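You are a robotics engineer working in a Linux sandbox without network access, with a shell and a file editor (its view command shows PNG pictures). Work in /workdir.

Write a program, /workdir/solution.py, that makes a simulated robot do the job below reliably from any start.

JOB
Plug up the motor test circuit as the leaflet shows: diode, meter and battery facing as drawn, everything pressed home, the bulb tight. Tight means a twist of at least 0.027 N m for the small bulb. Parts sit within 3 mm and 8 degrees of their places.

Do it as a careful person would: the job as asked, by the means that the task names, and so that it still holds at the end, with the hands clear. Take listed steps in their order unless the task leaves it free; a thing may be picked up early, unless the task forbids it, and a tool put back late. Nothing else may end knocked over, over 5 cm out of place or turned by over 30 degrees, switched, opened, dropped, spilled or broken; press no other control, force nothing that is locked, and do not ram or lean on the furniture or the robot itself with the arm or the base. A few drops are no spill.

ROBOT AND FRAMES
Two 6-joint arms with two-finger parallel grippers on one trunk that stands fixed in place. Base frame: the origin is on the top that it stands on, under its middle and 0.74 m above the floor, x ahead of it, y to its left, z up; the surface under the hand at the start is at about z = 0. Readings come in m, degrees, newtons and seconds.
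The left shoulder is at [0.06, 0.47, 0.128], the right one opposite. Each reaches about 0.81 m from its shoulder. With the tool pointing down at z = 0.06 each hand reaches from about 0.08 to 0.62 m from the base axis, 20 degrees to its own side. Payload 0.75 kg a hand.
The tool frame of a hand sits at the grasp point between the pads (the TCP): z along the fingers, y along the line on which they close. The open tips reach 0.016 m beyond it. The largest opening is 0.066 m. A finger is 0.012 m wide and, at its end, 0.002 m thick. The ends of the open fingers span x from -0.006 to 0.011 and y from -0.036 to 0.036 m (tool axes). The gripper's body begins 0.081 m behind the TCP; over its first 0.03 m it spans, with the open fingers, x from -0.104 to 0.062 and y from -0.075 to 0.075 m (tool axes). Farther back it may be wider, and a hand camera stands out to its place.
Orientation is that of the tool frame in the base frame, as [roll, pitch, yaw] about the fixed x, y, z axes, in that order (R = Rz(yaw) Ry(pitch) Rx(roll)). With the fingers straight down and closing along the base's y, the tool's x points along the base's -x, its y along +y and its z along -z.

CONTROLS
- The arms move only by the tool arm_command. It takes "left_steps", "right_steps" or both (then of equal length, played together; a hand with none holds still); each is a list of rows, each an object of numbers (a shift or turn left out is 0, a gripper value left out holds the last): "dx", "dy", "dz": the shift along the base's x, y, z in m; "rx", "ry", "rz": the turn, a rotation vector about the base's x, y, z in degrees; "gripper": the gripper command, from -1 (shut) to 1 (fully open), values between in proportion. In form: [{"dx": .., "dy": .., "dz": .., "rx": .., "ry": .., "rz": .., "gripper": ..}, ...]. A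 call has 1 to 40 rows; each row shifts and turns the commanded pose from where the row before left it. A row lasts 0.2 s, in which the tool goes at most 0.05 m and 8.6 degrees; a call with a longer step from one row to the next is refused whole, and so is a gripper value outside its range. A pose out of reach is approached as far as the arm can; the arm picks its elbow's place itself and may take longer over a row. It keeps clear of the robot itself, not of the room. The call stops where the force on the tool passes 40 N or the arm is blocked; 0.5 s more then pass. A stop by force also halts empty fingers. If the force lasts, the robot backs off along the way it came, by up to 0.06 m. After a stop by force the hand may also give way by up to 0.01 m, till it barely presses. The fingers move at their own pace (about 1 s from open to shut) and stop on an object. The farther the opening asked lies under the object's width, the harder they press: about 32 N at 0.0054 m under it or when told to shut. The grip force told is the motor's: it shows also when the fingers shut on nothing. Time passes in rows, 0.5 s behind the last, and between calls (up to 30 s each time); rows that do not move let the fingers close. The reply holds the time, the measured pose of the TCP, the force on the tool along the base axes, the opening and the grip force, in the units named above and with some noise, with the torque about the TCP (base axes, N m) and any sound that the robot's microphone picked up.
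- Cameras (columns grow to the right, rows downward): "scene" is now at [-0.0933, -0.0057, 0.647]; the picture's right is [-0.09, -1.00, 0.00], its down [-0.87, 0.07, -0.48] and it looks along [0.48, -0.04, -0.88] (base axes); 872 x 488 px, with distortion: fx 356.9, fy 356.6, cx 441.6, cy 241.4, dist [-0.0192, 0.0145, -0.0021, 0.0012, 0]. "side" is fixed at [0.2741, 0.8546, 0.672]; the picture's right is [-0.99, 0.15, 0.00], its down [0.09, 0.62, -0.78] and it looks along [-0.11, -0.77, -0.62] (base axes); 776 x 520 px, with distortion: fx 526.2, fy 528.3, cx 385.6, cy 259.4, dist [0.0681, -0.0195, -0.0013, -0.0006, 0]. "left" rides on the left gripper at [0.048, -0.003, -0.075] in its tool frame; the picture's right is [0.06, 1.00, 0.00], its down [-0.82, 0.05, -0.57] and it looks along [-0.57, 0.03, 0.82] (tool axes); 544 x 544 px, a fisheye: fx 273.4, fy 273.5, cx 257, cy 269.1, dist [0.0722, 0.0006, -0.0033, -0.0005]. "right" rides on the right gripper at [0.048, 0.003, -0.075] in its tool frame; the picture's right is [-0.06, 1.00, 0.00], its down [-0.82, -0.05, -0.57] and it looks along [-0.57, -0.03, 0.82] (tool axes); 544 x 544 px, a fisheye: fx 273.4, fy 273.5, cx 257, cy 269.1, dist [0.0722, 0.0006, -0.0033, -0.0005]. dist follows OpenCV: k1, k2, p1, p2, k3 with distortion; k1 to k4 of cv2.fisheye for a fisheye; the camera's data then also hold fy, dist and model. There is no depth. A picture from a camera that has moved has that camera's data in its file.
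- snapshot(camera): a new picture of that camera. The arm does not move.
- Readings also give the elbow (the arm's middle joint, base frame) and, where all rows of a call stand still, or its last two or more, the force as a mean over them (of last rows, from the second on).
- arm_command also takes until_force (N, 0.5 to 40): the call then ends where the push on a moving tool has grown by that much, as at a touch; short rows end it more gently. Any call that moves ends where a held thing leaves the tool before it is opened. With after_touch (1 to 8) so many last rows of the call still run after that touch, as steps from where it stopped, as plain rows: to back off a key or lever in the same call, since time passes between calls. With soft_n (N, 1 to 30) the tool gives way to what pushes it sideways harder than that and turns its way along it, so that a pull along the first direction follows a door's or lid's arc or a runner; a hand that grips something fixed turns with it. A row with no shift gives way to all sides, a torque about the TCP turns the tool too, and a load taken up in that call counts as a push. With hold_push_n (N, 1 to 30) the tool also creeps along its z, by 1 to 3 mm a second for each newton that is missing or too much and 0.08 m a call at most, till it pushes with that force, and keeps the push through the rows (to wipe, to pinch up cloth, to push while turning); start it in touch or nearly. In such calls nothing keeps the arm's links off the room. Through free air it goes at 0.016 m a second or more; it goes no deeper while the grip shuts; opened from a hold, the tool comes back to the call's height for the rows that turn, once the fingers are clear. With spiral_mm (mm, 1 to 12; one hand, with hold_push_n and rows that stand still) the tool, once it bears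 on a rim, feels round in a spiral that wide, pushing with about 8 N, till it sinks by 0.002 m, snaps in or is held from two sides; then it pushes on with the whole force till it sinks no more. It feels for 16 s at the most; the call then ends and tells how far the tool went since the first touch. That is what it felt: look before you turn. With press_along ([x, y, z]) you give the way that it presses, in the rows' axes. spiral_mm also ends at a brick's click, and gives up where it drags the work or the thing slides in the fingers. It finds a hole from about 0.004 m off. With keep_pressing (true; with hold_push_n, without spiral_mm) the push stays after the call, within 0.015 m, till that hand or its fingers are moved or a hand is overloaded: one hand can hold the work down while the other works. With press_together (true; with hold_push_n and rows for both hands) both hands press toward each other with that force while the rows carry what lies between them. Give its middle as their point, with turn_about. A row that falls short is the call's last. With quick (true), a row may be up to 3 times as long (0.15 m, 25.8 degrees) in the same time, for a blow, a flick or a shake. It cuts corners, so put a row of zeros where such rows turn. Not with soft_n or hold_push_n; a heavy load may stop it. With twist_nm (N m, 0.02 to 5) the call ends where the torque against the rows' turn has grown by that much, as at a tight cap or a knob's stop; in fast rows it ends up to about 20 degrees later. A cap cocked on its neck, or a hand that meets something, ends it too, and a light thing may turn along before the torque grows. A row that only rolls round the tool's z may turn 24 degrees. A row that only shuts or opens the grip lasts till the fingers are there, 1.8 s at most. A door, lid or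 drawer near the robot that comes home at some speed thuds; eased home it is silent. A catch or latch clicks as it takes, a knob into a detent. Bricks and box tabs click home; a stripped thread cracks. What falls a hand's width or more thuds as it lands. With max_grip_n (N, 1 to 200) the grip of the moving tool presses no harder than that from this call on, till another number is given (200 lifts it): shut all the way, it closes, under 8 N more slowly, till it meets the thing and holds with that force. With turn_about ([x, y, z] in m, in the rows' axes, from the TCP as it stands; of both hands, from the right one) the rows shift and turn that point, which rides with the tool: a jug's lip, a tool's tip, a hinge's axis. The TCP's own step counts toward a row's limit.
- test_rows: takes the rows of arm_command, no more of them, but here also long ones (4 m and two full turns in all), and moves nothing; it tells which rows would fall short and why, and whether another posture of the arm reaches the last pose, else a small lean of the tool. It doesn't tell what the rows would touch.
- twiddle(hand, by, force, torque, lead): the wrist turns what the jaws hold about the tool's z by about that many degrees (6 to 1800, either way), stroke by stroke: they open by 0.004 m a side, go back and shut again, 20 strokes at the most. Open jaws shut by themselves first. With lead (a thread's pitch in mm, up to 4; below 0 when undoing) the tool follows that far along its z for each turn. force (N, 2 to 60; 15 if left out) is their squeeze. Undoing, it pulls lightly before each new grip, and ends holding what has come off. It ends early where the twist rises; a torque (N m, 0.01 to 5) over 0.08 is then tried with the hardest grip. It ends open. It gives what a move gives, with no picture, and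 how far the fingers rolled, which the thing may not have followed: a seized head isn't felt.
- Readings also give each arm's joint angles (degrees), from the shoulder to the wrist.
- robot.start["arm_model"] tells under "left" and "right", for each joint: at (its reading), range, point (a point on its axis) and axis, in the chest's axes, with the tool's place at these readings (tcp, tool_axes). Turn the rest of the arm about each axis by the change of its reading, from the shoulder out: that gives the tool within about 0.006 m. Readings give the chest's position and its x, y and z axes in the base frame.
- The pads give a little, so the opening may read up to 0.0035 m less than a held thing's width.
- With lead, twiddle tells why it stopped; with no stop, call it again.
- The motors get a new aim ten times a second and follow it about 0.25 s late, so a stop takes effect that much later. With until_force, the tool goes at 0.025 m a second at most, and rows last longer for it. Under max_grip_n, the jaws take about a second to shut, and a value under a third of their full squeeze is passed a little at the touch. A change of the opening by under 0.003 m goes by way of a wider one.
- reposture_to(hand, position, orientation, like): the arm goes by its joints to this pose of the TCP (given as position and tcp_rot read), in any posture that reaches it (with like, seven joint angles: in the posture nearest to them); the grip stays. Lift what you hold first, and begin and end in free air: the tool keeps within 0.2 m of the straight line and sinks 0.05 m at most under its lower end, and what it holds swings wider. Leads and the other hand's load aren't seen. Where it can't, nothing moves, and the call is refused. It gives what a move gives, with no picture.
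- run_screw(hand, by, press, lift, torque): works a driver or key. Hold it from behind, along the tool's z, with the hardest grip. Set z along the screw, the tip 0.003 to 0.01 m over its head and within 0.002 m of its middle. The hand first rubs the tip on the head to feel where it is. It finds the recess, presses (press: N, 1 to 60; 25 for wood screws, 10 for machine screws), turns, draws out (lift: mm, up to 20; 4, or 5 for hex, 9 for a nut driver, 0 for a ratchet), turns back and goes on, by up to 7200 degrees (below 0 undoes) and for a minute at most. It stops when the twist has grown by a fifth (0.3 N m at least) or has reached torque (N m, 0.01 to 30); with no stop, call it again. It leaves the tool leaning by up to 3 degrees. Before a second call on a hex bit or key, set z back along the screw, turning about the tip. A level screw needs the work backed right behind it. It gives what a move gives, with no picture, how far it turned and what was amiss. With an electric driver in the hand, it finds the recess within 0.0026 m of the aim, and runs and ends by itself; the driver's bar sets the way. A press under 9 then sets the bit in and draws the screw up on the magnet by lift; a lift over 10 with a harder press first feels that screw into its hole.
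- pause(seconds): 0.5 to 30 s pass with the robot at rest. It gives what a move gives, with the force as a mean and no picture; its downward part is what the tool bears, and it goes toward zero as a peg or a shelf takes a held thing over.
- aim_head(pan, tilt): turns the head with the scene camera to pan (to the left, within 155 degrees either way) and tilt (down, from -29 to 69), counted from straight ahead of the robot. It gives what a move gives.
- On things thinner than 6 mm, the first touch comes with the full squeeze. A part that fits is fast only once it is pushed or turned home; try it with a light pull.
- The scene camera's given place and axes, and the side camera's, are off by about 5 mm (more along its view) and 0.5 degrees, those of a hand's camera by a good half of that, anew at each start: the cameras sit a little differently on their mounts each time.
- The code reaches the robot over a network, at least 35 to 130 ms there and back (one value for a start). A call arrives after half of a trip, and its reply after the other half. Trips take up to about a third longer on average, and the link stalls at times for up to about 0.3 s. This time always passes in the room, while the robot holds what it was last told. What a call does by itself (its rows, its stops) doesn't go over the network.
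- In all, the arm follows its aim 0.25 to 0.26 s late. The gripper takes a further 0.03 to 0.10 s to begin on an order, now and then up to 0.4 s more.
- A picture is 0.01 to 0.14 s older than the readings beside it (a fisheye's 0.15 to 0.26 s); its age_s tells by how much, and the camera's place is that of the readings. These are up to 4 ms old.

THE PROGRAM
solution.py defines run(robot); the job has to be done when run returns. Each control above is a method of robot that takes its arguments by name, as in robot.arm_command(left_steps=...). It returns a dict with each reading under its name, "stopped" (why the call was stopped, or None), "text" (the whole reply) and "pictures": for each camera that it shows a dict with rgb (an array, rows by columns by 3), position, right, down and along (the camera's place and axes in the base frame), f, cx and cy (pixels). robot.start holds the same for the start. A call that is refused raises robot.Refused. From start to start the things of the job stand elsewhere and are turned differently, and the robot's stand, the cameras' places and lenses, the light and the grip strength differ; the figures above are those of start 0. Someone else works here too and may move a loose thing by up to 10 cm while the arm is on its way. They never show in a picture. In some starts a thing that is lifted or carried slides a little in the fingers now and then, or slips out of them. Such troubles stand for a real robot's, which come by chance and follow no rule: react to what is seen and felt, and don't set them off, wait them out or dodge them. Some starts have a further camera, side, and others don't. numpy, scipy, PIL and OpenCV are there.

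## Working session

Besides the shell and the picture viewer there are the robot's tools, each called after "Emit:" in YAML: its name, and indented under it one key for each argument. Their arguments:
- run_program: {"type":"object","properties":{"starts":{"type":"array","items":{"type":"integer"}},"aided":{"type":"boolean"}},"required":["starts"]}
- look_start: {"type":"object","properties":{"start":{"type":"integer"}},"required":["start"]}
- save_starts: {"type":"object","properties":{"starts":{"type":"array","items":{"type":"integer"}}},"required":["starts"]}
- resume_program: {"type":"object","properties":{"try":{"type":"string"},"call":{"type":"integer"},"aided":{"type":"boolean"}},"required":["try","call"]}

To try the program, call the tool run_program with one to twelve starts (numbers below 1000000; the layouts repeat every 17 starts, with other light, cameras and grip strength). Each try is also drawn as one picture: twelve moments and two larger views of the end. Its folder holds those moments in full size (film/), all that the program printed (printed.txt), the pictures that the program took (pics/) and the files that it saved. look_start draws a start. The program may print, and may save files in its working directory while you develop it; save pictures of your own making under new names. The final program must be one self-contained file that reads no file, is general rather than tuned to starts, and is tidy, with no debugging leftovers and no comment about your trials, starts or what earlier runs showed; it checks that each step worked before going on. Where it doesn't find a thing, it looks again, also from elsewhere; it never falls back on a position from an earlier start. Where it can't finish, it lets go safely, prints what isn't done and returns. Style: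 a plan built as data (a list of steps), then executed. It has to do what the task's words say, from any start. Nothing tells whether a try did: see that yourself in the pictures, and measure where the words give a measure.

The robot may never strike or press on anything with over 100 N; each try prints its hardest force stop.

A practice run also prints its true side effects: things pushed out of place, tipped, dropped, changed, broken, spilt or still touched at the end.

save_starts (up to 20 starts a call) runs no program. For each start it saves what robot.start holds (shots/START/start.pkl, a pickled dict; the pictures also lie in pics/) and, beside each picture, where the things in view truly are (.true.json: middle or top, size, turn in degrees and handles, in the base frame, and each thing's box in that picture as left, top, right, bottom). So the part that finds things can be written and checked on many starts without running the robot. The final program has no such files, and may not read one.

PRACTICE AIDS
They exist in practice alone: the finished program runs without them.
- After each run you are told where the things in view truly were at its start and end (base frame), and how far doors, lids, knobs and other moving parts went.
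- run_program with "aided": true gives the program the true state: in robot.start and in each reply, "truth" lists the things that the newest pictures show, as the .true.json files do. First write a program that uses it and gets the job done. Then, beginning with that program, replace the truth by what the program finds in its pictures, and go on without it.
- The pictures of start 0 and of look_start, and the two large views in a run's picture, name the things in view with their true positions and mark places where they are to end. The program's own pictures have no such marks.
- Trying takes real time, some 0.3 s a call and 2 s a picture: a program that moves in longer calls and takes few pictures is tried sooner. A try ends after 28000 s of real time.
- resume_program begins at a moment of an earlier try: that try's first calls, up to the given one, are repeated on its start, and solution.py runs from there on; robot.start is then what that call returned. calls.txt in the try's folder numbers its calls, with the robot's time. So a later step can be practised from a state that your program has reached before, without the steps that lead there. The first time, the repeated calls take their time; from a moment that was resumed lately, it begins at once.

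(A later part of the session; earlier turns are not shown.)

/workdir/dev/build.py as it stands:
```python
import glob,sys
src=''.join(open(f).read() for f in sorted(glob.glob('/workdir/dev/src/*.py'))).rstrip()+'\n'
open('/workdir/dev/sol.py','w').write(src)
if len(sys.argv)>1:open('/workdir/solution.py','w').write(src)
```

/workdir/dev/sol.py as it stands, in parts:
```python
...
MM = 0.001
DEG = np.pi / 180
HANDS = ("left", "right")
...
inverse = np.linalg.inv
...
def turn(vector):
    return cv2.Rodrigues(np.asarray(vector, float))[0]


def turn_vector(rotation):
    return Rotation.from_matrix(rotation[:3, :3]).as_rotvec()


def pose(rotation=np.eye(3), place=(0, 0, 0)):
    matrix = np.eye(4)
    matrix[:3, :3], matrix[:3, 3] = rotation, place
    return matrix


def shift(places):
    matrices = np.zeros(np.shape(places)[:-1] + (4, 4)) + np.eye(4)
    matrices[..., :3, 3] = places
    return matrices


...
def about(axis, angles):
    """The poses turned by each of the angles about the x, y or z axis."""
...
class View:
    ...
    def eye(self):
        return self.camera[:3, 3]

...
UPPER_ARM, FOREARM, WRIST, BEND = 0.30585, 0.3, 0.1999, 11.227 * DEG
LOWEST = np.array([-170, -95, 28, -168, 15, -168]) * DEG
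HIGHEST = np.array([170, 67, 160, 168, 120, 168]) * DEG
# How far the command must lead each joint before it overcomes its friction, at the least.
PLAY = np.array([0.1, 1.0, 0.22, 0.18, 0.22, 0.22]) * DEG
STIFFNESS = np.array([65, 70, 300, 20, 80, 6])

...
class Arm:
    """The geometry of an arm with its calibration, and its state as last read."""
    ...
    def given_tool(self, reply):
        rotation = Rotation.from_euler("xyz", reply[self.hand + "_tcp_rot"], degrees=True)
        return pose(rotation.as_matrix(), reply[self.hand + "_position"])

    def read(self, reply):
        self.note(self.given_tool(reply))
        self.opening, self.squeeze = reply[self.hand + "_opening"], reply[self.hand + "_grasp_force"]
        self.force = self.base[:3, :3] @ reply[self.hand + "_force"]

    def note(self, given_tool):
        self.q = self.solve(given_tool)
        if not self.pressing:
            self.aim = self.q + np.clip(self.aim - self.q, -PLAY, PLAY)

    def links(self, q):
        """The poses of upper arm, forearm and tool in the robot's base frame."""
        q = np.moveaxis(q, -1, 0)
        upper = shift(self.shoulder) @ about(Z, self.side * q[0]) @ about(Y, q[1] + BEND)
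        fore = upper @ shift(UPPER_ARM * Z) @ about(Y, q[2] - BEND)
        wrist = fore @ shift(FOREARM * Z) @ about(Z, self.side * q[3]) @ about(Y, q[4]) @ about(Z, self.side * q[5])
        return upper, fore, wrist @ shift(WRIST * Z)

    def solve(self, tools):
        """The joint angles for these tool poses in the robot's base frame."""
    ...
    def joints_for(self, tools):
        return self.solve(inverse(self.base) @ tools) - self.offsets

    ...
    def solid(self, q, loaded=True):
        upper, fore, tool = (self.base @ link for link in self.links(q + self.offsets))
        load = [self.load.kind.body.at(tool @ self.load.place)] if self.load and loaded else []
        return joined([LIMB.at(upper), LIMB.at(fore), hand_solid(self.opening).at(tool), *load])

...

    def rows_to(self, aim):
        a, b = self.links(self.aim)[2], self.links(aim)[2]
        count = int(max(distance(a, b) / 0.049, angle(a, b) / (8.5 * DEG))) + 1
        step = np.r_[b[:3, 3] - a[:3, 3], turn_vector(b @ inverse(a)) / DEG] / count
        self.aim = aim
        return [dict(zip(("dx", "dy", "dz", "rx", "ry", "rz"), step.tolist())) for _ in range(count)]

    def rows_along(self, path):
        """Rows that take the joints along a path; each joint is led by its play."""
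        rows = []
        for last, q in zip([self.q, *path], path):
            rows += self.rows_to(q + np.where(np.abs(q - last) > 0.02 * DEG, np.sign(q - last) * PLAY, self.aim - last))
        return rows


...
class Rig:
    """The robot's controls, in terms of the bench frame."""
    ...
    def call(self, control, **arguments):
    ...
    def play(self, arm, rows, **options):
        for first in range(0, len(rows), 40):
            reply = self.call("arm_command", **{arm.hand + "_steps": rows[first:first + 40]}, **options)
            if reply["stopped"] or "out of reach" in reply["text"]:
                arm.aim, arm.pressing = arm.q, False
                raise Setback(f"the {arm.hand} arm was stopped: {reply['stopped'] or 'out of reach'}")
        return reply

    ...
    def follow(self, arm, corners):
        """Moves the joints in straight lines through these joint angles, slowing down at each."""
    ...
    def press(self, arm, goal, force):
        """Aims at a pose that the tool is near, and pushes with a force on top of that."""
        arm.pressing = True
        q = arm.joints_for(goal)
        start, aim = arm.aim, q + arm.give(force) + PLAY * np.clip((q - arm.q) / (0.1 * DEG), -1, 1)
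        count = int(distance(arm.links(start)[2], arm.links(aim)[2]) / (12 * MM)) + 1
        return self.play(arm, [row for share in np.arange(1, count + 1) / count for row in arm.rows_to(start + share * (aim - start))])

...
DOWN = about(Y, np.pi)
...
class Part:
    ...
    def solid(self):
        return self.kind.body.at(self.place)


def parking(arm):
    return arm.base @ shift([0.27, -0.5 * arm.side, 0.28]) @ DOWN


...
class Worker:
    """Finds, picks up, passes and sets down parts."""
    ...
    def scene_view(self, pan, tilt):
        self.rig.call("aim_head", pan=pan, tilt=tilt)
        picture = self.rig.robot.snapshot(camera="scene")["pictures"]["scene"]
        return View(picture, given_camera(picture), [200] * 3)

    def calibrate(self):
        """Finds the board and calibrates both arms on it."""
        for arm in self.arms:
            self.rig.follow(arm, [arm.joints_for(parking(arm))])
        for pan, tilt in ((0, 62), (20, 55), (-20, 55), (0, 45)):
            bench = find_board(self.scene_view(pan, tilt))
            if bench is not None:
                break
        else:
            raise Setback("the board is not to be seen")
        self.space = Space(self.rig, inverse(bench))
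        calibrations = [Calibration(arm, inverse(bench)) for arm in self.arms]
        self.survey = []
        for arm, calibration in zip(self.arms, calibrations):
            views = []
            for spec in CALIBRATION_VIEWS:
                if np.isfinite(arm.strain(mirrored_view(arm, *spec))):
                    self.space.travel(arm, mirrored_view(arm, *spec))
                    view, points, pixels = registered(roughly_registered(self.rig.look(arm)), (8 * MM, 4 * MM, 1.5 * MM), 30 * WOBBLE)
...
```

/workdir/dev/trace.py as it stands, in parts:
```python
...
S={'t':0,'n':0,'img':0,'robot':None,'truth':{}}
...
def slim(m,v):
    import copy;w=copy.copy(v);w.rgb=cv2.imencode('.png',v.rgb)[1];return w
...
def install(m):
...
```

```bash
cd /workdir/dev; cat > sag3.py <<'E'
import sys,pickle,numpy as np
from sol import *
np.set_printoptions(suppress=True,linewidth=200,precision=2)
def load(run,k):
    st=pickle.load(open(f'/workdir/shots/{k}/start.pkl','rb'));f=open(f'/workdir/runs/{run}_start{k}/calls.pkl','rb');calls=[]
    while True:
        try:calls.append(pickle.load(f))
        except EOFError:break
    out=[]
    for hand in HANDS:
        arm=Arm(hand,st);cmd=arm.given_tool(st);seg=[];last=arm.q;t=0
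        for c,a,r in calls:
            steps=a.get(hand+'_steps',[]);path=[cmd]
            for s in steps:
                cmd=pose(turn(np.array([s.get(x,0) for x in('rx','ry','rz')])*DEG)@cmd[:3,:3],cmd[:3,3]+[s.get(x,0) for x in('dx','dy','dz')]);path.append(cmd)
            q=np.delete(np.radians(r[hand+'_joint angles']),2)
            q=arm.solve(arm.given_tool(r))
            if r['stopped'] and steps:cmd=arm.given_tool(r);out.append((arm,seg));seg=[]
            elif r[hand+'_grasp_force']<100:seg.append(dict(q=q,last=last,path=np.array(path),dt=r['time']-t,grip=any('gripper' in s for s in steps),w=np.r_[r[hand+'_force'],r[hand+'_wrist_torque']]))
            last=q;t=r['time']
        out.append((arm,seg))
    return [(a,s) for a,s in out if len(s)>8]
D=[s for k in(0,1,2) for s in load('010',k)]
def feats(arm,q):
    up,fo,to=arm.links(q)
    ax=up[:3,1];el=fo[:3,3];wr=to[:3,3]-WRIST*to[:3,2];h=to[:3,3]-.12*to[:3,2]
    mom=lambda p,o,a:np.cross(p-o,-Z)@a
    a4=fo[:3,2]*arm.side;a5=(fo@about(Z,arm.side*q[3]))[:3,1]
    return np.array([0,mom(h,arm.shoulder,ax)+.8*mom(el,arm.shoulder,ax),mom(h,el,ax),mom(h,wr,a4),mom(h,wr,a5),0])
if __name__=='__main__':
  # per item: last three commands, joint jacobians of the offset
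  rows=[]
  for i,(arm,seg) in enumerate(D):
    for s in seg:
        T=s['path'][-3:];T=np.concatenate([T[:1]]*(3-len(T))+[T]);c=arm.solve(T);J=[]
        for j in range(6):
            d=np.eye(6)[j];U=T[-1].copy();U[:3,3]+=d[:3]*MM;U[:3,:3]=U[:3,:3]@turn(d[3:]*DEG);J.append(arm.solve(U)-c[-1])
        Jq=(arm.links(s['q']+1e-5*np.eye(6))[2]);T0=arm.links(s['q'])[2];G=np.array([np.r_[(A-T0)[:3,3],turn_vector(A@inverse(T0))] for A in Jq])/1e-5
        rows.append(dict(i=i,c=c,J=np.array(J).T,q=s['q'],last=s['last'],m=feats(arm,s['q']),dt=s['dt'],n=len(s['path'])-1,moved=np.abs(c[-1]-c[0]).max()>1e-6,tau=G@s['w']))
  A={k:np.array([r[k] for r in rows]) for k in rows[0]};pickle.dump(A,open('/tmp/A.pkl','wb'))
  n=len(D)
  # linear: c+J o - q = tau/K - g m
  def lin(p,full=False):
      e=np.degrees(A['c'][:,-1]+np.einsum('nij,nj->ni',A['J'],p[18:].reshape(-1,6)[A['i']])-A['q'])
      r=e-A['tau']*p[:6]+p[6:12]*A['m']-p[12:18]
      return (r,e) if full else np.r_[r.ravel(),p[18:]*.003,p[12:18]*3]
  p=least_squares(lin,np.zeros(18+6*n),loss='soft_l1',f_scale=.1).x;r,e=lin(p,True)
  print('K',57.3/p[:6],'sag',p[6:12],p[12:18]);print(p[18:].reshape(-1,6));print(r.std(0),np.median(np.abs(r),0),e.std(0))
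  for k in range(60,100):print(A['i'][k],int(A['moved'][k]),'%.1f'%A['dt'][k],'e',e[k]+p[6:12]*A['m'][k],'tau',A['tau'][k]*p[:6],'dq',np.degrees(A['q']-A['last'])[k].round(2))
E
time python3 sag3.py
```

```text
K [ -1115.06   -170.5    -465.01   -767.01 -13194.23    -33.53] sag [ 3.46  0.33  1.99  6.59  1.35 -3.56] [ 0.   -0.61  0.17  0.01  0.07  0.  ]
[[-1.4   2.05 10.97  1.35 -0.46 -0.11]
 [ 1.94 -2.42 15.67  0.92  1.35  0.24]
 [-0.1  -0.45  7.78 -0.77 -0.61 -0.05]
 [ 1.92  2.53 11.1   0.65 -1.14  0.09]
 [-1.12  0.23 10.37  0.94 -0.78 -0.16]
 [-0.5  -1.43  8.48 -0.99 -0.66  0.11]
 [ 1.49  2.21  3.59 -0.58 -0.42 -0.3 ]
 [-0.75  0.4   8.    0.79 -0.79  0.11]
 [ 1.21 -2.74 10.48  0.56  1.    0.08]
 [-0.51 -1.04  9.64 -0.86 -0.81  0.05]]
[0.16 0.69 0.32 0.27 0.39 0.32] [0.09 0.24 0.12 0.1  0.15 0.13] [0.16 0.77 0.46 0.33 0.39 0.33]
0 0 4.0 e [ 0.05 -1.31  0.2   0.35  0.16 -0.39] tau [-0.05 -0.83  0.03  0.02  0.01  0.05] dq [ 0.03 -0.07  0.12 -0.08  0.1   0.1 ]
0 0 2.9 e [-0.04 -1.25  0.11  0.3   0.11 -0.43] tau [-0.04 -0.74  0.04  0.02  0.01  0.03] dq [ 0.09 -0.06  0.1   0.05  0.06  0.04]
0 0 5.9 e [-0.01 -1.12  0.13  0.16  0.07 -0.25] tau [-0.03 -0.59  0.03  0.02  0.01  0.07] dq [-0.02 -0.13 -0.02  0.14  0.04 -0.18]
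0 0 1.0 e [-0.02 -1.09  0.11  0.17  0.09 -0.34] tau [-0.04 -0.62  0.02  0.01  0.01 -0.02] dq [ 0.01 -0.03  0.02 -0.01 -0.02  0.09]
0 0 2.0 e [-0.03 -1.05  0.1   0.15  0.09 -0.31] tau [-0.04 -0.45  0.05  0.02  0.    0.  ] dq [ 0.   -0.05  0.02  0.02 -0.   -0.03]
0 0 1.2 e [-0.04 -1.06  0.08  0.23  0.   -0.38] tau [-0.04 -0.5   0.01  0.01  0.   -0.01] dq [ 0.02  0.01  0.02 -0.08  0.09  0.07]
0 0 0.8 e [-0.04 -1.06  0.08  0.23  0.   -0.38] tau [-0.02 -0.39  0.06  0.02  0.   -0.  ] dq [0. 0. 0. 0. 0. 0.]
0 0 1.1 e [-0.04 -1.02  0.14  0.19  0.01 -0.27] tau [-0.04 -0.55 -0.01  0.    0.   -0.  ] dq [-0.01 -0.04 -0.06  0.05 -0.01 -0.11]
0 0 2.0 e [-0.04 -0.99  0.15  0.17  0.02 -0.23] tau [-0.02 -0.61 -0.02 -0.    0.   -0.01] dq [ 0.   -0.03 -0.01  0.02 -0.   -0.04]
0 0 5.4 e [-0.03 -0.9   0.12  0.17  0.05 -0.27] tau [-0.01 -0.62 -0.07 -0.01  0.   -0.  ] dq [-0.   -0.09  0.03  0.   -0.03  0.04]
0 1 5.4 e [-0.27 -1.76  0.62 -1.15 -0.98  1.52] tau [-0.01 -1.23 -0.36 -0.04  0.    0.24] dq [-15.68 -22.12 -11.68  21.89 -28.68 113.45]
0 0 1.4 e [-0.03 -1.64  0.64 -1.1  -0.71  1.32] tau [-0.05 -0.97 -0.23 -0.03  0.    0.17] dq [-0.23 -0.11 -0.02 -0.05 -0.27  0.2 ]
0 1 2.0 e [-0.04  0.29  1.12 -1.64 -0.35  1.6 ] tau [-0.02  0.68  0.28  0.03 -0.   -0.07] dq [ -3.66   3.62   0.64 -13.93  -6.31  13.13]
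0 1 1.7 e [-0.13  0.08  0.13 -0.68 -0.41  0.55] tau [ 0.01  0.14 -0.37 -0.05 -0.   -0.13] dq [-1.05  2.91 -1.08 -2.39 -0.47  2.14]
0 1 1.1 e [-0.05  0.25 -0.14 -0.15 -0.41  0.05] tau [ 0.04  0.02 -0.4  -0.04 -0.    0.11] dq [-0.91  0.77 -1.31  0.64 -0.66 -1.05]
0 1 0.8 e [-0.08  0.09  0.38 -1.31 -0.51  1.45] tau [ 0.04  0.12 -0.41 -0.04 -0.    0.09] dq [-0.13  0.82 -1.17  0.7  -0.11 -0.83]
0 0 1.2 e [ 0.12 -0.1   0.38 -1.4  -0.46  1.26] tau [ 0.03  0.38 -0.21 -0.02 -0.    0.19] dq [-0.2   0.19 -0.    0.08 -0.06  0.19]
0 0 1.8 e [ 0.13 -0.13  0.45 -1.49 -0.45  1.37] tau [ 0.05  0.31 -0.22 -0.02 -0.    0.02] dq [-0.01  0.02 -0.07  0.09 -0.01 -0.11]
0 0 2.0 e [ 0.13 -0.12  0.51 -1.4  -0.41  1.22] tau [ 0.05  0.36 -0.15 -0.01 -0.    0.04] dq [ 0.   -0.01 -0.06 -0.09 -0.04  0.15]
0 1 7.6 e [-0.06 -2.76  0.78  0.06 -0.17 -0.34] tau [ 0.03  0.81  0.82 -0.01  0.03 -0.07] dq [-23.43  49.03 -69.77  97.53  51.05 149.22]
0 0 1.0 e [-0.06 -2.71  0.73  0.06 -0.17 -0.34] tau [ 0.03  0.68  0.76 -0.01  0.02  0.04] dq [ 0.   -0.05  0.06 -0.   -0.01  0.  ]
0 1 5.1 e [-0.02 -1.67  1.32 -0.19 -0.25 -0.42] tau [-0.02 -0.05  0.42 -0.02  0.01  0.01] dq [ -62.66  -72.23   56.92   -9.65   26.85 -152.31]
0 0 4.4 e [ 0.01 -1.53  1.11 -0.17 -0.29 -0.39] tau [-0.01 -0.1   0.31 -0.02  0.01 -0.04] dq [-0.02 -0.14  0.2  -0.02  0.03 -0.03]
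0 1 9.0 e [ 0.35  0.    0.44  0.01 -0.82  0.13] tau [-0.02 -0.45 -0.61  0.01 -0.01  0.04] dq [ 53.66  38.14 -12.22   7.84 -30.54 111.78]
0 1 4.8 e [ 0.29 -0.2   1.11 -0.04 -0.93  0.11] tau [-0.02 -1.05 -0.79  0.01 -0.02 -0.02] dq [  9.83  37.16 -48.31  -1.22   5.87  41.15]
0 1 1.2 e [ 0.09 -3.12  2.    0.09 -1.19 -0.44] tau [ 0.03  0.91  0.82 -0.    0.03  0.01] dq [-0.04 -0.86  2.    0.84 -3.3  -0.29]
0 1 0.7 e [ 0.05 -3.23  2.1  -0.12 -1.3  -0.28] tau [ 0.05  0.76  0.83 -0.01  0.03 -0.11] dq [ 0.03 -0.95  1.13 -0.36 -0.34 -0.39]
0 1 1.3 e [ 0.01 -3.22  2.09  0.05 -1.34 -0.13] tau [ 0.01  0.63  0.81 -0.02  0.03 -0.05] dq [-0.1  -1.4   2.95  1.04 -2.58 -0.42]
1 0 1.6 e [-0.03 -0.95  0.2  -0.01  0.05 -0.08] tau [ 0.02  0.07 -0.04  0.01 -0.    0.06] dq [0. 0. 0. 0. 0. 0.]
1 0 1.1 e [-0.03 -0.95  0.21  0.03  0.07 -0.19] tau [-0.    0.13  0.11 -0.01  0.   -0.02] dq [ 0.    0.   -0.   -0.04 -0.01  0.11]
1 1 1.8 e [-0.1  -2.5  -0.36 -0.12  0.36  0.06] tau [-0.02 -0.87  0.    0.    0.01  0.07] dq [-0.79 -3.61 -0.37 -0.18  4.84 -0.17]
1 0 2.3 e [-0.03 -2.44 -0.3  -0.28  0.38  0.15] tau [-0.01 -0.74  0.06  0.    0.01  0.03] dq [-0.06 -0.06 -0.07  0.15 -0.02 -0.09]
1 0 1.3 e [-0.02 -2.37 -0.16 -0.16  0.    0.19] tau [-0.01 -1.32 -0.32  0.01 -0.   -0.01] dq [-0.01 -0.08 -0.14 -0.12  0.38 -0.04]
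1 1 3.4 e [-0.16 -1.38  0.7  -0.04  0.58 -0.29] tau [-0.03  0.14  0.46 -0.01  0.01 -0.08] dq [ -7.78 -65.85  80.33 -21.22   9.09  -3.14]
1 1 2.9 e [-0.04 -1.05  0.42 -0.09  0.    0.23] tau [ 0.01  0.07  0.43 -0.03  0.01  0.12] dq [-44.87  -4.03   6.84  27.01  -3.75   8.19]
1 1 9.1 e [ 0.02 -0.26  0.9  -0.2  -0.03  0.13] tau [-0.02  0.3   0.16 -0.03 -0.    0.04] dq [  12.85   -4.6     8.44   -3.94  -15.67 -218.7 ]
1 0 1.0 e [-0.03 -0.23  0.79 -0.17  0.15  0.07] tau [-0.01  0.34  0.25 -0.02 -0.    0.  ] dq [ 0.05 -0.03  0.11 -0.03 -0.18  0.05]
1 1 1.9 e [ 0.4   1.08  1.52  0.34 -2.13 -0.22] tau [ 0.01  0.31  0.18  0.01 -0.    0.07] dq [ 2.19  3.01  3.77  0.79 -8.2   0.17]
2 0 3.4 e [-0.12 -0.49 -0.11  0.18  0.52 -0.16] tau [-0.01  0.2   0.21 -0.01  0.   -0.02] dq [-0.01 -0.03  0.12  0.01 -0.23 -0.01]
2 1 2.6 e [-0.02 -1.09  0.56 -0.02  0.36  0.  ] tau [-0.   -0.05  0.41 -0.    0.01 -0.09] dq [-49.97 -34.83  25.2    0.91   8.8  -49.99]
real	0m1.724s
user	0m2.545s
sys	0m0.096s
```

```bash
cd /workdir/dev; cat > t2.py <<'E'
import sys; sys.path.insert(0,'/workdir/dev')
from sol import *
import pickle
def run(robot):
    rig=Rig(robot);arm=rig.arms[0];out=[]
    rig.follow(rig.arms[1],[rig.arms[1].joints_for(parking(rig.arms[1]))])
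    def go(tag,rows,**k):
        r=rig.call('arm_command',left_steps=rows,**k);out.append((tag,rows,{a:b for a,b in r.items() if a not in('pictures','text','arm_model')}))
    for q in([50,40,45,10,77,140],[78,-1,112,-88,26,-7],[45,14,87,8,73,102]):
        rig.follow(arm,[np.radians(q)])
        go('start',[{'dx':0}]);go('zero',[{'dx':0}]*3);go('tiny',[{'dx':1e-5},{'dx':-1e-5}]*3);go('zero',[{'dx':0}]*3)
        for ax in('dx','dy','dz'):
            for s in(1,-1):
                go(ax,[{ax:.006*s}]*2)
                for i in range(4):go(ax,[{ax:.001*s}])
                go('zero',[{'dx':0}]*3);go('tiny',[{'dx':1e-5},{'dx':-1e-5}]*3)
        arm.aim=arm.q
    pickle.dump(out,open('out.pkl','wb'))
E
cp t2.py ../solution.py
```

```text
(no output)
```

Emit:
run_program:
  starts: [0]
  aided: true

```text
start 0: the program ran to its end; ended at 163 s after 142 calls; force stops 0; side effects: none; picture: runs/011_start0/film.png
truly, at the start (base frame, m): link plug middle [0.12, 0.292, 0.007], turned -149.0 degrees; current meter middle [0.223, 0.389, 0.015], turned 9.0 degrees; bulb holder middle [0.441, 0.416, 0.01], turned -153.0 degrees; link plug middle [0.426, 0.18, 0.019], turned -147.0 degrees; fuse plug middle [0.164, 0.273, 0.018], turned 84.0 degrees; battery plug middle [0.379, 0.271, 0.029], turned -12.0 degrees; diode plug middle [0.465, -0.458, 0.018], turned 93.0 degrees; link plug middle [0.189, -0.125, 0.019], turned 131.0 degrees; resistor plug middle [0.152, -0.266, 0.01], turned -154.0 degrees; motor plug middle [0.394, -0.251, 0.028], turned 22.0 degrees; link plug middle [0.205, -0.353, 0.019], turned -14.0 degrees; speed control middle [0.512, -0.376, 0.015], turned -127.0 degrees; small bulb middle [0.219, -0.01, 0.026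], turned -97.0 degrees; control knob middle [0.131, 0.142, 0.008], turned -17.0 degrees; test propeller middle [0.224, -0.27, 0.027], turned -90.0 degrees; motor test board middle [0.34, 0.0, 0.024], turned -90.0 degrees
truly, at the end (base frame, m): link plug middle [0.12, 0.292, 0.007], turned -149.0 degrees; current meter middle [0.223, 0.389, 0.015], turned 9.0 degrees; bulb holder middle [0.441, 0.416, 0.01], turned -153.0 degrees; link plug middle [0.426, 0.18, 0.019], turned -147.0 degrees; fuse plug middle [0.164, 0.273, 0.018], turned 84.0 degrees; battery plug middle [0.379, 0.271, 0.029], turned -12.0 degrees; diode plug middle [0.465, -0.458, 0.018], turned 93.0 degrees; link plug middle [0.189, -0.125, 0.019], turned 131.0 degrees; resistor plug middle [0.152, -0.266, 0.01], turned -154.0 degrees; motor plug middle [0.394, -0.251, 0.028], turned 22.0 degrees; link plug middle [0.205, -0.353, 0.019], turned -14.0 degrees; speed control middle [0.512, -0.376, 0.015], turned -127.0 degrees; small bulb middle [0.219, -0.01, 0.026], turned -97.0 degrees; control knob middle [0.131, 0.142, 0.008], turned -17.0 degrees; test propeller middle [0.224, -0.27, 0.027], turned -90.0 degrees; motor test board middle [0.34, 0.0, 0.024], turned -90.0 degrees
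```

```bash
cd /workdir/dev; cat > x.py <<'E'
import pickle,numpy as np
np.set_printoptions(suppress=True,linewidth=200,precision=1)
o=pickle.load(open('/workdir/runs/011_start0/out.pkl','rb'));last=None;line=''
for tag,rows,r in o:
    p=np.array(r['left_position'])*1000
    if tag=='start':print(line);line='';print('START',r['left_joint angles']);last=p;continue
    d=sum(np.array([s.get(k,0) for k in('dx','dy','dz')]) for s in rows)*1000
    if abs(d).max()>5:print(line);line='%s%+d: '%(tag,d.sum())
    line+='%s(%s) '%(tag[0] if tag in('zero','tiny') else '',','.join('%.1f'%x for x in p-last));last=p
print(line)
E
python3 x.py
```

```text
START [50.5, 40.3, 0.0, 46.0, 8.7, 77.6, 140.9]
z(0.2,-0.1,0.1) t(0.3,-0.1,-0.1) z(0.2,0.0,0.0) 
dx+12: (12.5,-0.2,-0.3) (1.5,-0.3,0.6) (0.1,-0.1,0.1) (1.9,0.1,-0.6) (1.1,0.1,0.3) z(0.2,-0.1,0.1) t(0.2,-0.1,0.1) 
dx-12: (-9.2,-1.0,-24.9) (-0.4,0.5,0.7) (-1.3,0.4,-0.1) (-1.1,0.3,0.4) (-1.7,-0.5,0.3) z(-0.2,0.0,0.2) t(-0.1,-0.2,0.2) 
dy+12: (-0.9,11.0,1.1) (0.1,1.3,-1.1) (0.3,1.0,0.6) (0.3,0.8,-0.1) (-0.9,1.3,0.3) z(0.0,0.1,0.4) t(0.1,0.0,0.6) 
dy-12: (0.5,-8.3,20.5) (-0.6,-1.9,-0.3) (0.4,-0.6,1.1) (-0.6,-0.8,-0.4) (0.6,-1.7,0.7) z(0.0,-0.1,0.1) t(0.0,-0.3,0.1) 
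dz+12: (-0.4,0.3,10.9) (-0.1,-0.7,1.5) (0.1,-0.2,0.2) (0.2,-0.3,1.9) (-0.3,0.0,0.0) z(0.0,-0.2,0.1) t(0.0,-0.2,0.2) 
dz-12: (1.1,-0.8,-15.4) (-0.2,0.4,-3.7) (0.1,-0.1,-0.2) (-0.2,0.3,-2.7) (-0.6,0.5,-3.5) z(0.1,0.0,0.2) t(0.0,-0.1,0.2) 
START [78.9, -0.1, 0.0, 108.4, -78.4, 29.4, -17.3]
z(-0.1,0.2,0.0) t(-0.2,0.2,0.0) z(-0.2,0.0,0.1) 
dx+12: (9.8,2.6,0.0) (0.9,0.0,0.4) (0.1,-0.1,0.3) (0.8,0.1,0.3) (1.4,0.3,0.3) z(0.1,-0.2,0.5) t(0.1,-0.2,0.8) 
dx-12: (-10.1,-3.0,0.5) (-0.9,0.1,-0.2) (-0.5,0.0,-0.1) (-0.8,-0.1,0.1) (-1.6,-0.1,-0.5) z(-0.1,0.2,-0.1) t(-0.3,0.2,-0.1) 
dy+12: (0.4,10.8,-1.7) (-0.4,1.2,-0.4) (0.0,0.3,0.5) (-0.4,1.4,0.2) (-0.3,1.4,0.2) z(0.0,0.3,0.2) t(-0.1,0.2,-0.1) 
dy-12: (-0.3,-4.8,9.8) (-0.1,-1.8,-0.4) (-0.2,-1.3,0.1) (0.3,-1.1,0.3) (0.1,-1.0,0.3) z(0.0,-0.3,0.4) t(0.2,-0.2,0.3) 
dz+12: (0.0,-0.8,4.0) (-0.2,-0.3,0.8) (0.3,-0.4,1.1) (0.0,-0.2,1.0) (0.0,-0.2,1.1) z(0.1,-0.4,0.6) t(0.0,0.2,0.7) 
dz-12: (0.0,0.2,-2.4) (-0.3,0.0,-1.2) (-0.1,0.3,-0.8) (0.2,-0.1,0.0) (-0.2,0.1,-1.1) z(0.1,0.1,-0.5) t(-0.2,0.1,-0.9) 
START [45.0, 15.4, 0.0, 86.3, 7.9, 74.7, 102.3]
z(0.2,-0.1,0.1) t(0.2,0.1,0.4) z(0.1,-0.1,0.1) 
dx+12: (11.0,-0.6,-1.0) (1.4,0.5,0.6) (0.2,-0.1,0.1) (1.5,0.4,-0.4) (1.3,-0.3,0.6) z(0.3,-0.2,0.1) t(0.3,-0.4,0.2) 
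dx-12: (-8.9,0.0,-10.7) (-1.5,-0.4,-0.7) (-0.5,-0.5,0.0) (-1.1,0.7,-1.7) (-1.0,-0.2,-0.5) z(-0.2,0.0,0.0) t(-0.3,0.1,0.2) 
dy+12: (-1.0,10.2,0.5) (-0.1,1.9,0.0) (0.6,0.8,0.1) (-0.6,1.0,0.3) (-0.1,0.2,0.0) z(-0.1,0.2,0.1) t(0.0,0.3,0.0) 
dy-12: (-0.6,-8.9,7.4) (-0.6,-0.8,-0.1) (0.2,-0.6,0.9) (-0.4,-1.0,0.5) (-0.1,-1.4,1.4) z(0.0,-0.3,0.1) t(0.1,-0.2,0.1) 
dz+12: (-0.4,0.2,7.7) (0.2,-0.7,1.7) (0.0,0.0,0.7) (0.0,0.0,0.4) (0.1,0.0,1.1) z(0.1,-0.2,0.3) t(0.2,-0.2,0.3) 
dz-12: (1.7,-1.7,-4.1) (-0.2,0.4,-0.9) (-0.3,0.4,-1.7) (0.0,-0.1,-1.3) (0.4,-0.3,-0.4) z(0.0,0.1,-0.3) t(-0.2,0.2,-0.4) 
```

```bash
cd /workdir/dev; cat > sag4.py <<'E'
import sys,pickle,numpy as np
from sol import *
np.set_printoptions(suppress=True,linewidth=200,precision=2)
def calls_of(run,k):
    if run=='011':return [('arm_command',{'left_steps':rows},r) for t,rows,r in pickle.load(open('/workdir/runs/011_start0/out.pkl','rb'))]
    f=open(f'/workdir/runs/{run}_start{k}/calls.pkl','rb');calls=[]
    while True:
        try:calls.append(pickle.load(f))
        except EOFError:return calls
def levers(arm,q):
    _,fore,tool=arm.links(q[...,None,:]+1e-5*np.r_[np.zeros((1,6)),np.eye(6)])
    h=(tool@shift(-.12*Z))[...,2,3]+.8*fore[...,2,3];return (h[...,:1]-h[...,1:])/1e-5
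M=[]
for run,k in eval(sys.argv[1]):
    st=pickle.load(open(f'/workdir/shots/{k%17}/start.pkl','rb'))
    for hand in HANDS:
        arm=Arm(hand,st);last=arm.q;fresh=True
        for c,a,r in calls_of(run,k):
            steps=a.get(hand+'_steps',[]);q=arm.solve(arm.given_tool(r));S=np.array([[s.get(x,0) for x in('dx','dy','dz','rx','ry','rz')] for s in steps]).reshape(-1,6)
            if r['stopped'] and steps or np.abs(q-last).max()>.1 and np.abs(S).sum()<.02:fresh=True
            elif np.abs(S).max(initial=0)>1e-4:
                R=[np.eye(3)]
                for s in S:R.append(turn(s[3:]*DEG)@R[-1])
                idx=np.unique(np.linspace(1,len(S),min(len(S),8)).round().astype(int).tolist()+[max(len(S)-1,1)])
                M.append(dict(arm=arm,last=last,q=q,R=np.array(R)[idx],P=np.cumsum(S[:,:3],0)[idx-1],fresh=fresh,m0=levers(arm,last),m1=levers(arm,q)));fresh=False
            last=q
def model(p,full=False):
    f=p[:6]*DEG;g=np.r_[0,p[6:10],0]*DEG;h=np.r_[0,p[10:12],0,0,0]*DEG;out=[];lead=np.zeros(6)
    for m in M:
        arm=m['arm']
        if m['fresh']:lead=np.zeros(6)
        T=arm.links(m['last']+lead-g*m['m0'])[2];U=np.tile(T,(len(m['R']),1,1));U[:,:3,:3]=m['R']@T[:3,:3];U[:,:3,3]+=m['P'];c=arm.solve(U)
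        x=m['last'];n=len(c)
        for i,cc in enumerate(c):
            lv=m['m0']+(m['m1']-m['m0'])*(i+1)/n;ff=f+h*np.abs(lv);x=np.clip(x,cc+g*lv-ff,cc+g*lv+ff)
        lead=cc+g*lv-x
        if not m['fresh']:out.append(np.r_[np.degrees(m['q']-x),(arm.links(m['q'])[2]-arm.links(x)[2])[:3,3]*1000,np.abs(m['q']-m['last']).max()])
    out=np.array(out);return out if full else np.r_[(out[:,:6]*[8,8,7,3,4,1]).ravel(),out[:,6:9].ravel()]
def rep(p):
    o=model(p,True);big=o[:,9]>.2
    print(p,'\n big',big.sum(),o[big,:9].std(0),np.percentile(np.linalg.norm(o[big,6:9],axis=1),[50,90,100]),'\n small',(~big).sum(),o[~big,:9].std(0),np.percentile(np.linalg.norm(o[~big,6:9],axis=1),[50,90,100]))
p0=np.r_[.1,1,.22,.18,.22,.22,np.zeros(6)];rep(p0)
p=least_squares(model,np.r_[.15,.7,.3,.18,.22,.22,2,1,3,.3,.6,0],loss='soft_l1',f_scale=1.5,max_nfev=15,diff_step=.02).x;rep(p)
E
time python3 sag4.py "[('010',0),('010',1),('010',2),('011',0)]"
```

```text
[0.1  1.   0.22 0.18 0.22 0.22 0.   0.   0.   0.   0.   0.  ] 
 big 114 [0.52 0.93 1.39 1.43 1.48 1.52 1.51 2.07 8.08] [ 4.81 11.58 41.89] 
 small 138 [0.1  0.27 0.34 0.23 0.3  0.25 0.78 0.85 1.8 ] [1.03 3.18 7.47]
[ 0.13  0.55  0.67  0.08  0.17  0.18  2.22  1.39  6.69  1.15  0.9  -0.84] 
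 big 114 [0.23 0.43 0.78 0.32 0.71 0.4  1.03 1.05 4.02] [ 1.67  3.35 27.6 ] 
 small 138 [0.11 0.2  0.28 0.24 0.29 0.25 0.66 0.66 1.66] [0.89 2.63 9.36]
real	0m6.024s
user	0m6.424s
sys	0m0.097s
```

```bash
cd /workdir; python3 - <<'E'
import json
t=json.load(open('shots/0/pics/000_scene.true.json'))
for x in (t if isinstance(t,list) else t.get('things',t)):
    if any(w in x.get('name','') for w in('propel','knob','bulb','board')):print(x)
E
cat dev/ds.py
```

```text
{'name': 'bulb holder', 'centre': [0.441, 0.416, 0.01], 'size': [0.036, 0.02, 0.04], 'yaw': -153.0, 'tilt': 90, 'foot_top_z': [0.0, 0.02], 'box': [226, 173, 246, 191]}
{'name': 'small bulb', 'centre': [0.219, -0.01, 0.026], 'size': [0.015, 0.015, 0.028], 'yaw': -97.0, 'tilt': 0, 'foot_top_z': [0.012, 0.041], 'box': [428, 249, 435, 259]}
{'name': 'control knob', 'centre': [0.131, 0.142, 0.008], 'size': [0.022, 0.022, 0.015], 'yaw': -17.0, 'tilt': 0, 'foot_top_z': [0.0, 0.015], 'box': [346, 300, 359, 314]}
{'name': 'test propeller', 'centre': [0.224, -0.27, 0.027], 'size': [0.058, 0.062, 0.01], 'yaw': -90.0, 'tilt': 0, 'foot_top_z': [0.022, 0.033], 'box': [549, 228, 582, 257]}
{'name': 'motor test board', 'centre': [0.34, 0.0, 0.024], 'size': [0.3, 0.18, 0.024], 'yaw': -90.0, 'tilt': 0, 'foot_top_z': [0.012, 0.036], 'box': [348, 163, 501, 249]}
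import os;os.environ['OPENBLAS_NUM_THREADS']='1'
import pickle,time,sys
from sol import *
cv2.setNumThreads(1)
np.set_printoptions(suppress=True,linewidth=200,precision=3)
KIND={'link plug':LINK,'diode plug':DIODE,'resistor plug':RESISTOR,'fuse plug':FUSE,'current meter':METER,'bulb holder':HOLDER,'speed control':CONTROL,'motor plug':MOTOR,'battery plug':BATTERY,'small bulb':BULB,'control knob':KNOB,'test propeller':PROPELLER}
OPEN=finger_solid(WIDEST)
def load(k):
    L=pickle.load(open(f'/workdir/data/s{k}.pkl','rb'));O=L[0]['O'];B=shift([-O[0,3],-O[1,3],0]);white={}
    Q=np.c_[lattice(np.arange(-.08,.08,.01),np.arange(-.14,.14,.01))];Q=np.c_[Q,np.full(len(Q),.036)]
    for v in L:
        v['pic']['rgb']=cv2.imdecode(v['pic']['rgb'],1);h=v['cam']
        v['view']=w=View(v['pic'],B@v['C'],[1,1,1],[] if h=='scene' else [OPEN.at(B@v['tool'])])
        if v['tag'] in('board','scene'):white.setdefault(h,[]).append(sample(w.rgb,w.pixels(Q[w.shows(Q)])))
    for v in L:v['view'].white=np.float32(np.median(np.vstack(white[v['cam']]),0))
    parts=[]
    for v in L:
        if v['tag'][0]=='part':
            t=v['tag'][1]
            if not parts or parts[-1]['t']['centre']!=t['centre']:parts.append(dict(t=t,kind=KIND[t['name']],c=apply(B,np.array(t['centre'])),views=[],k=k,i=len(parts)))
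            parts[-1]['views'].append(v['view'])
    return L,parts
def draw(kind,place,view,n=200,size=None,centre=None,gamma=.75):
    c=apply(place,kind.body.middle) if centre is None else centre
    p=Patch(view,c,size or kind.body.radius-12*MM);im=(255*np.clip(p.light**.4545*.85,0,1)**gamma).astype(np.uint8);f=n/im.shape[0];im=cv2.resize(im,(n,n),interpolation=cv2.INTER_CUBIC)
    o=Outline(kind.body,place,p,np.zeros(2),4)
    if len(o.points):
        for (u,v),r in zip((o.start+.5)*f-.5,o.rim):
            if 0<=u<n-1 and 0<=v<n-1:im[int(round(v)),int(round(u))]=(255,0,255) if r else(0,255,255)
    return im
def grid(a,k,f):
    a=list(a)
    while len(a)%k:a.append(a[0]*0)
    cv2.imwrite('/workdir/v/'+f,np.vstack([np.hstack(a[i:i+k]) for i in range(0,len(a),k)])[:,:,::-1])
def label(im,s):cv2.putText(im,s,(2,12),0,.42,(255,0,0));return im
```

```bash
cd /workdir/dev; python3 - <<'E'
import re
p='src/50_arm.py';s=open(p).read()
s=s.replace('''# How far the command must lead each joint before it overcomes its friction, at the least.
PLAY = np.array([0.1, 1.0, 0.22, 0.18, 0.22, 0.22]) * DEG
''','''# How far the command must lead each joint to overcome its friction; then, for each metre of
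# lever that the arm's weight has on the joint, how much that lead grows and how far the joint sags.
PLAY = np.array([0.13, 0.55, 0.4, 0.12, 0.17, 0.18]) * DEG
BINDING = np.array([0, 0.9, 0, 0, 0, 0]) * DEG
SAG = np.array([0, 2.2, 1.4, 6.0, 1.15, 0]) * DEG
''')
s=s.replace('''            self.aim = self.q + np.clip(self.aim - self.q, -PLAY, PLAY)
''','''            self.aim = self.q + np.clip(self.aim - self.q, -self.play(self.q), self.play(self.q))
''')
s=s.replace('''    def rows_to(self, aim):
        a, b = self.links(self.aim)[2], self.links(aim)[2]
''','''    def levers(self, q):
        _, fore, tool = self.links(q + 1e-5 * np.eye(7, 6))
        heights = tool[:, 2, 3] - 0.12 * tool[:, 2, 2] + 0.8 * fore[:, 2, 3]
        return (heights[6] - heights[:6]) / 1e-5

    def play(self, q):
        return PLAY + BINDING * np.abs(self.levers(q))

    def command(self, aim):
        """The commanded pose under which the joints sag to the aim."""
        return self.links(aim - SAG * self.levers(aim))[2]

    def slacken(self):
        """Notes that the robot has made the measured pose the commanded one."""
        self.aim, self.pressing = self.q + SAG * self.levers(self.q), False

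    def rows_to(self, aim):
        a, b = self.command(self.aim), self.command(aim)
''')
s=s.replace("np.sign(q - last) * PLAY, self.aim - last))","np.sign(q - last) * self.play(q), self.aim - last))")
s=s.replace("arm.aim, arm.pressing = arm.q, False\n","arm.slacken()\n")
s=s.replace("PLAY * np.clip((q - arm.q)","arm.play(q) * np.clip((q - arm.q)")
open(p,'w').write(s)
E
python3 build.py
cat > t3.py <<'E'
import sys; sys.path.insert(0,'/workdir/dev')
import importlib.util
sp=importlib.util.spec_from_file_location('trace_dev','/workdir/dev/trace.py');tr=importlib.util.module_from_spec(sp);sp.loader.exec_module(tr)
import sol;from sol import *
import pickle,traceback,time
tr.install(sol);log=tr.log
def run(robot):
    w=Worker(robot);w.calibrate();scenes=[]
    for pan,tilt in((0,66),(45,60),(-45,60),(0,45),(80,66),(-80,66)):scenes.append(((pan,tilt),tr.slim(sol,w.scene_view(pan,tilt))))
    pickle.dump(dict(hand=[tr.slim(sol,v) for v in w.survey],scene=scenes,bases=[a.base for a in w.arms],stand=w.stand,arms=[a.solid(a.q) for a in w.arms],truth=tr.S['reply'].get('truth')),open('survey.pkl','wb'))
    rng=np.random.default_rng(int(abs(robot.start['left_position'][0])*1e4));out=[]
    arm=w.arms[rng.integers(2)]
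    while len(out)<110:
        if rng.random()<.75:a=rng.uniform(-1.7,.6)*-arm.side;p=arm.shoulder*[1,1,0]+rng.uniform(.1,.26)*np.array([np.cos(a),np.sin(a),0])
        else:a=rng.uniform(-1.5,1.5);p=rng.uniform(.08,.2)*np.array([np.cos(a),np.sin(a),0])
        T=shift(p+rng.uniform(.01,.1)*Z)@pose(turn(np.r_[rng.normal(size=2)*.3,0]))@about(Z,rng.uniform(-np.pi,np.pi))@DOWN;q=arm.solve(T)
        if np.any(q<LOWEST)or np.any(q>HIGHEST):continue
        up=arm.solve(shift(.15*Z+.05*X)@T);P=[arm.command(arm.aim)]+[arm.links(arm.q+s*(up-arm.q))[2] for s in(.25,.5,.75,1)]+[T]
        rows=[dict(zip(("dx","dy","dz","rx","ry","rz"),np.r_[b[:3,3]-a[:3,3],turn_vector(b@inverse(a))/DEG].tolist())) for a,b in zip(P,P[1:])]
        try:r=robot.test_rows(**{arm.hand+'_steps':rows})['text']
        except Exception as e:r='EXC '+str(e)
        out.append((arm.hand,T,q,r))
    pickle.dump(out,open('reach.pkl','wb'))
E
sed -i 's/        self.space = Space(self.rig, inverse(bench))/        self.stand = inverse(bench)\n        self.space = Space(self.rig, inverse(bench))/' src/80_job.py; python3 build.py; cp t3.py ../solution.py
```

```text
(no output)
```

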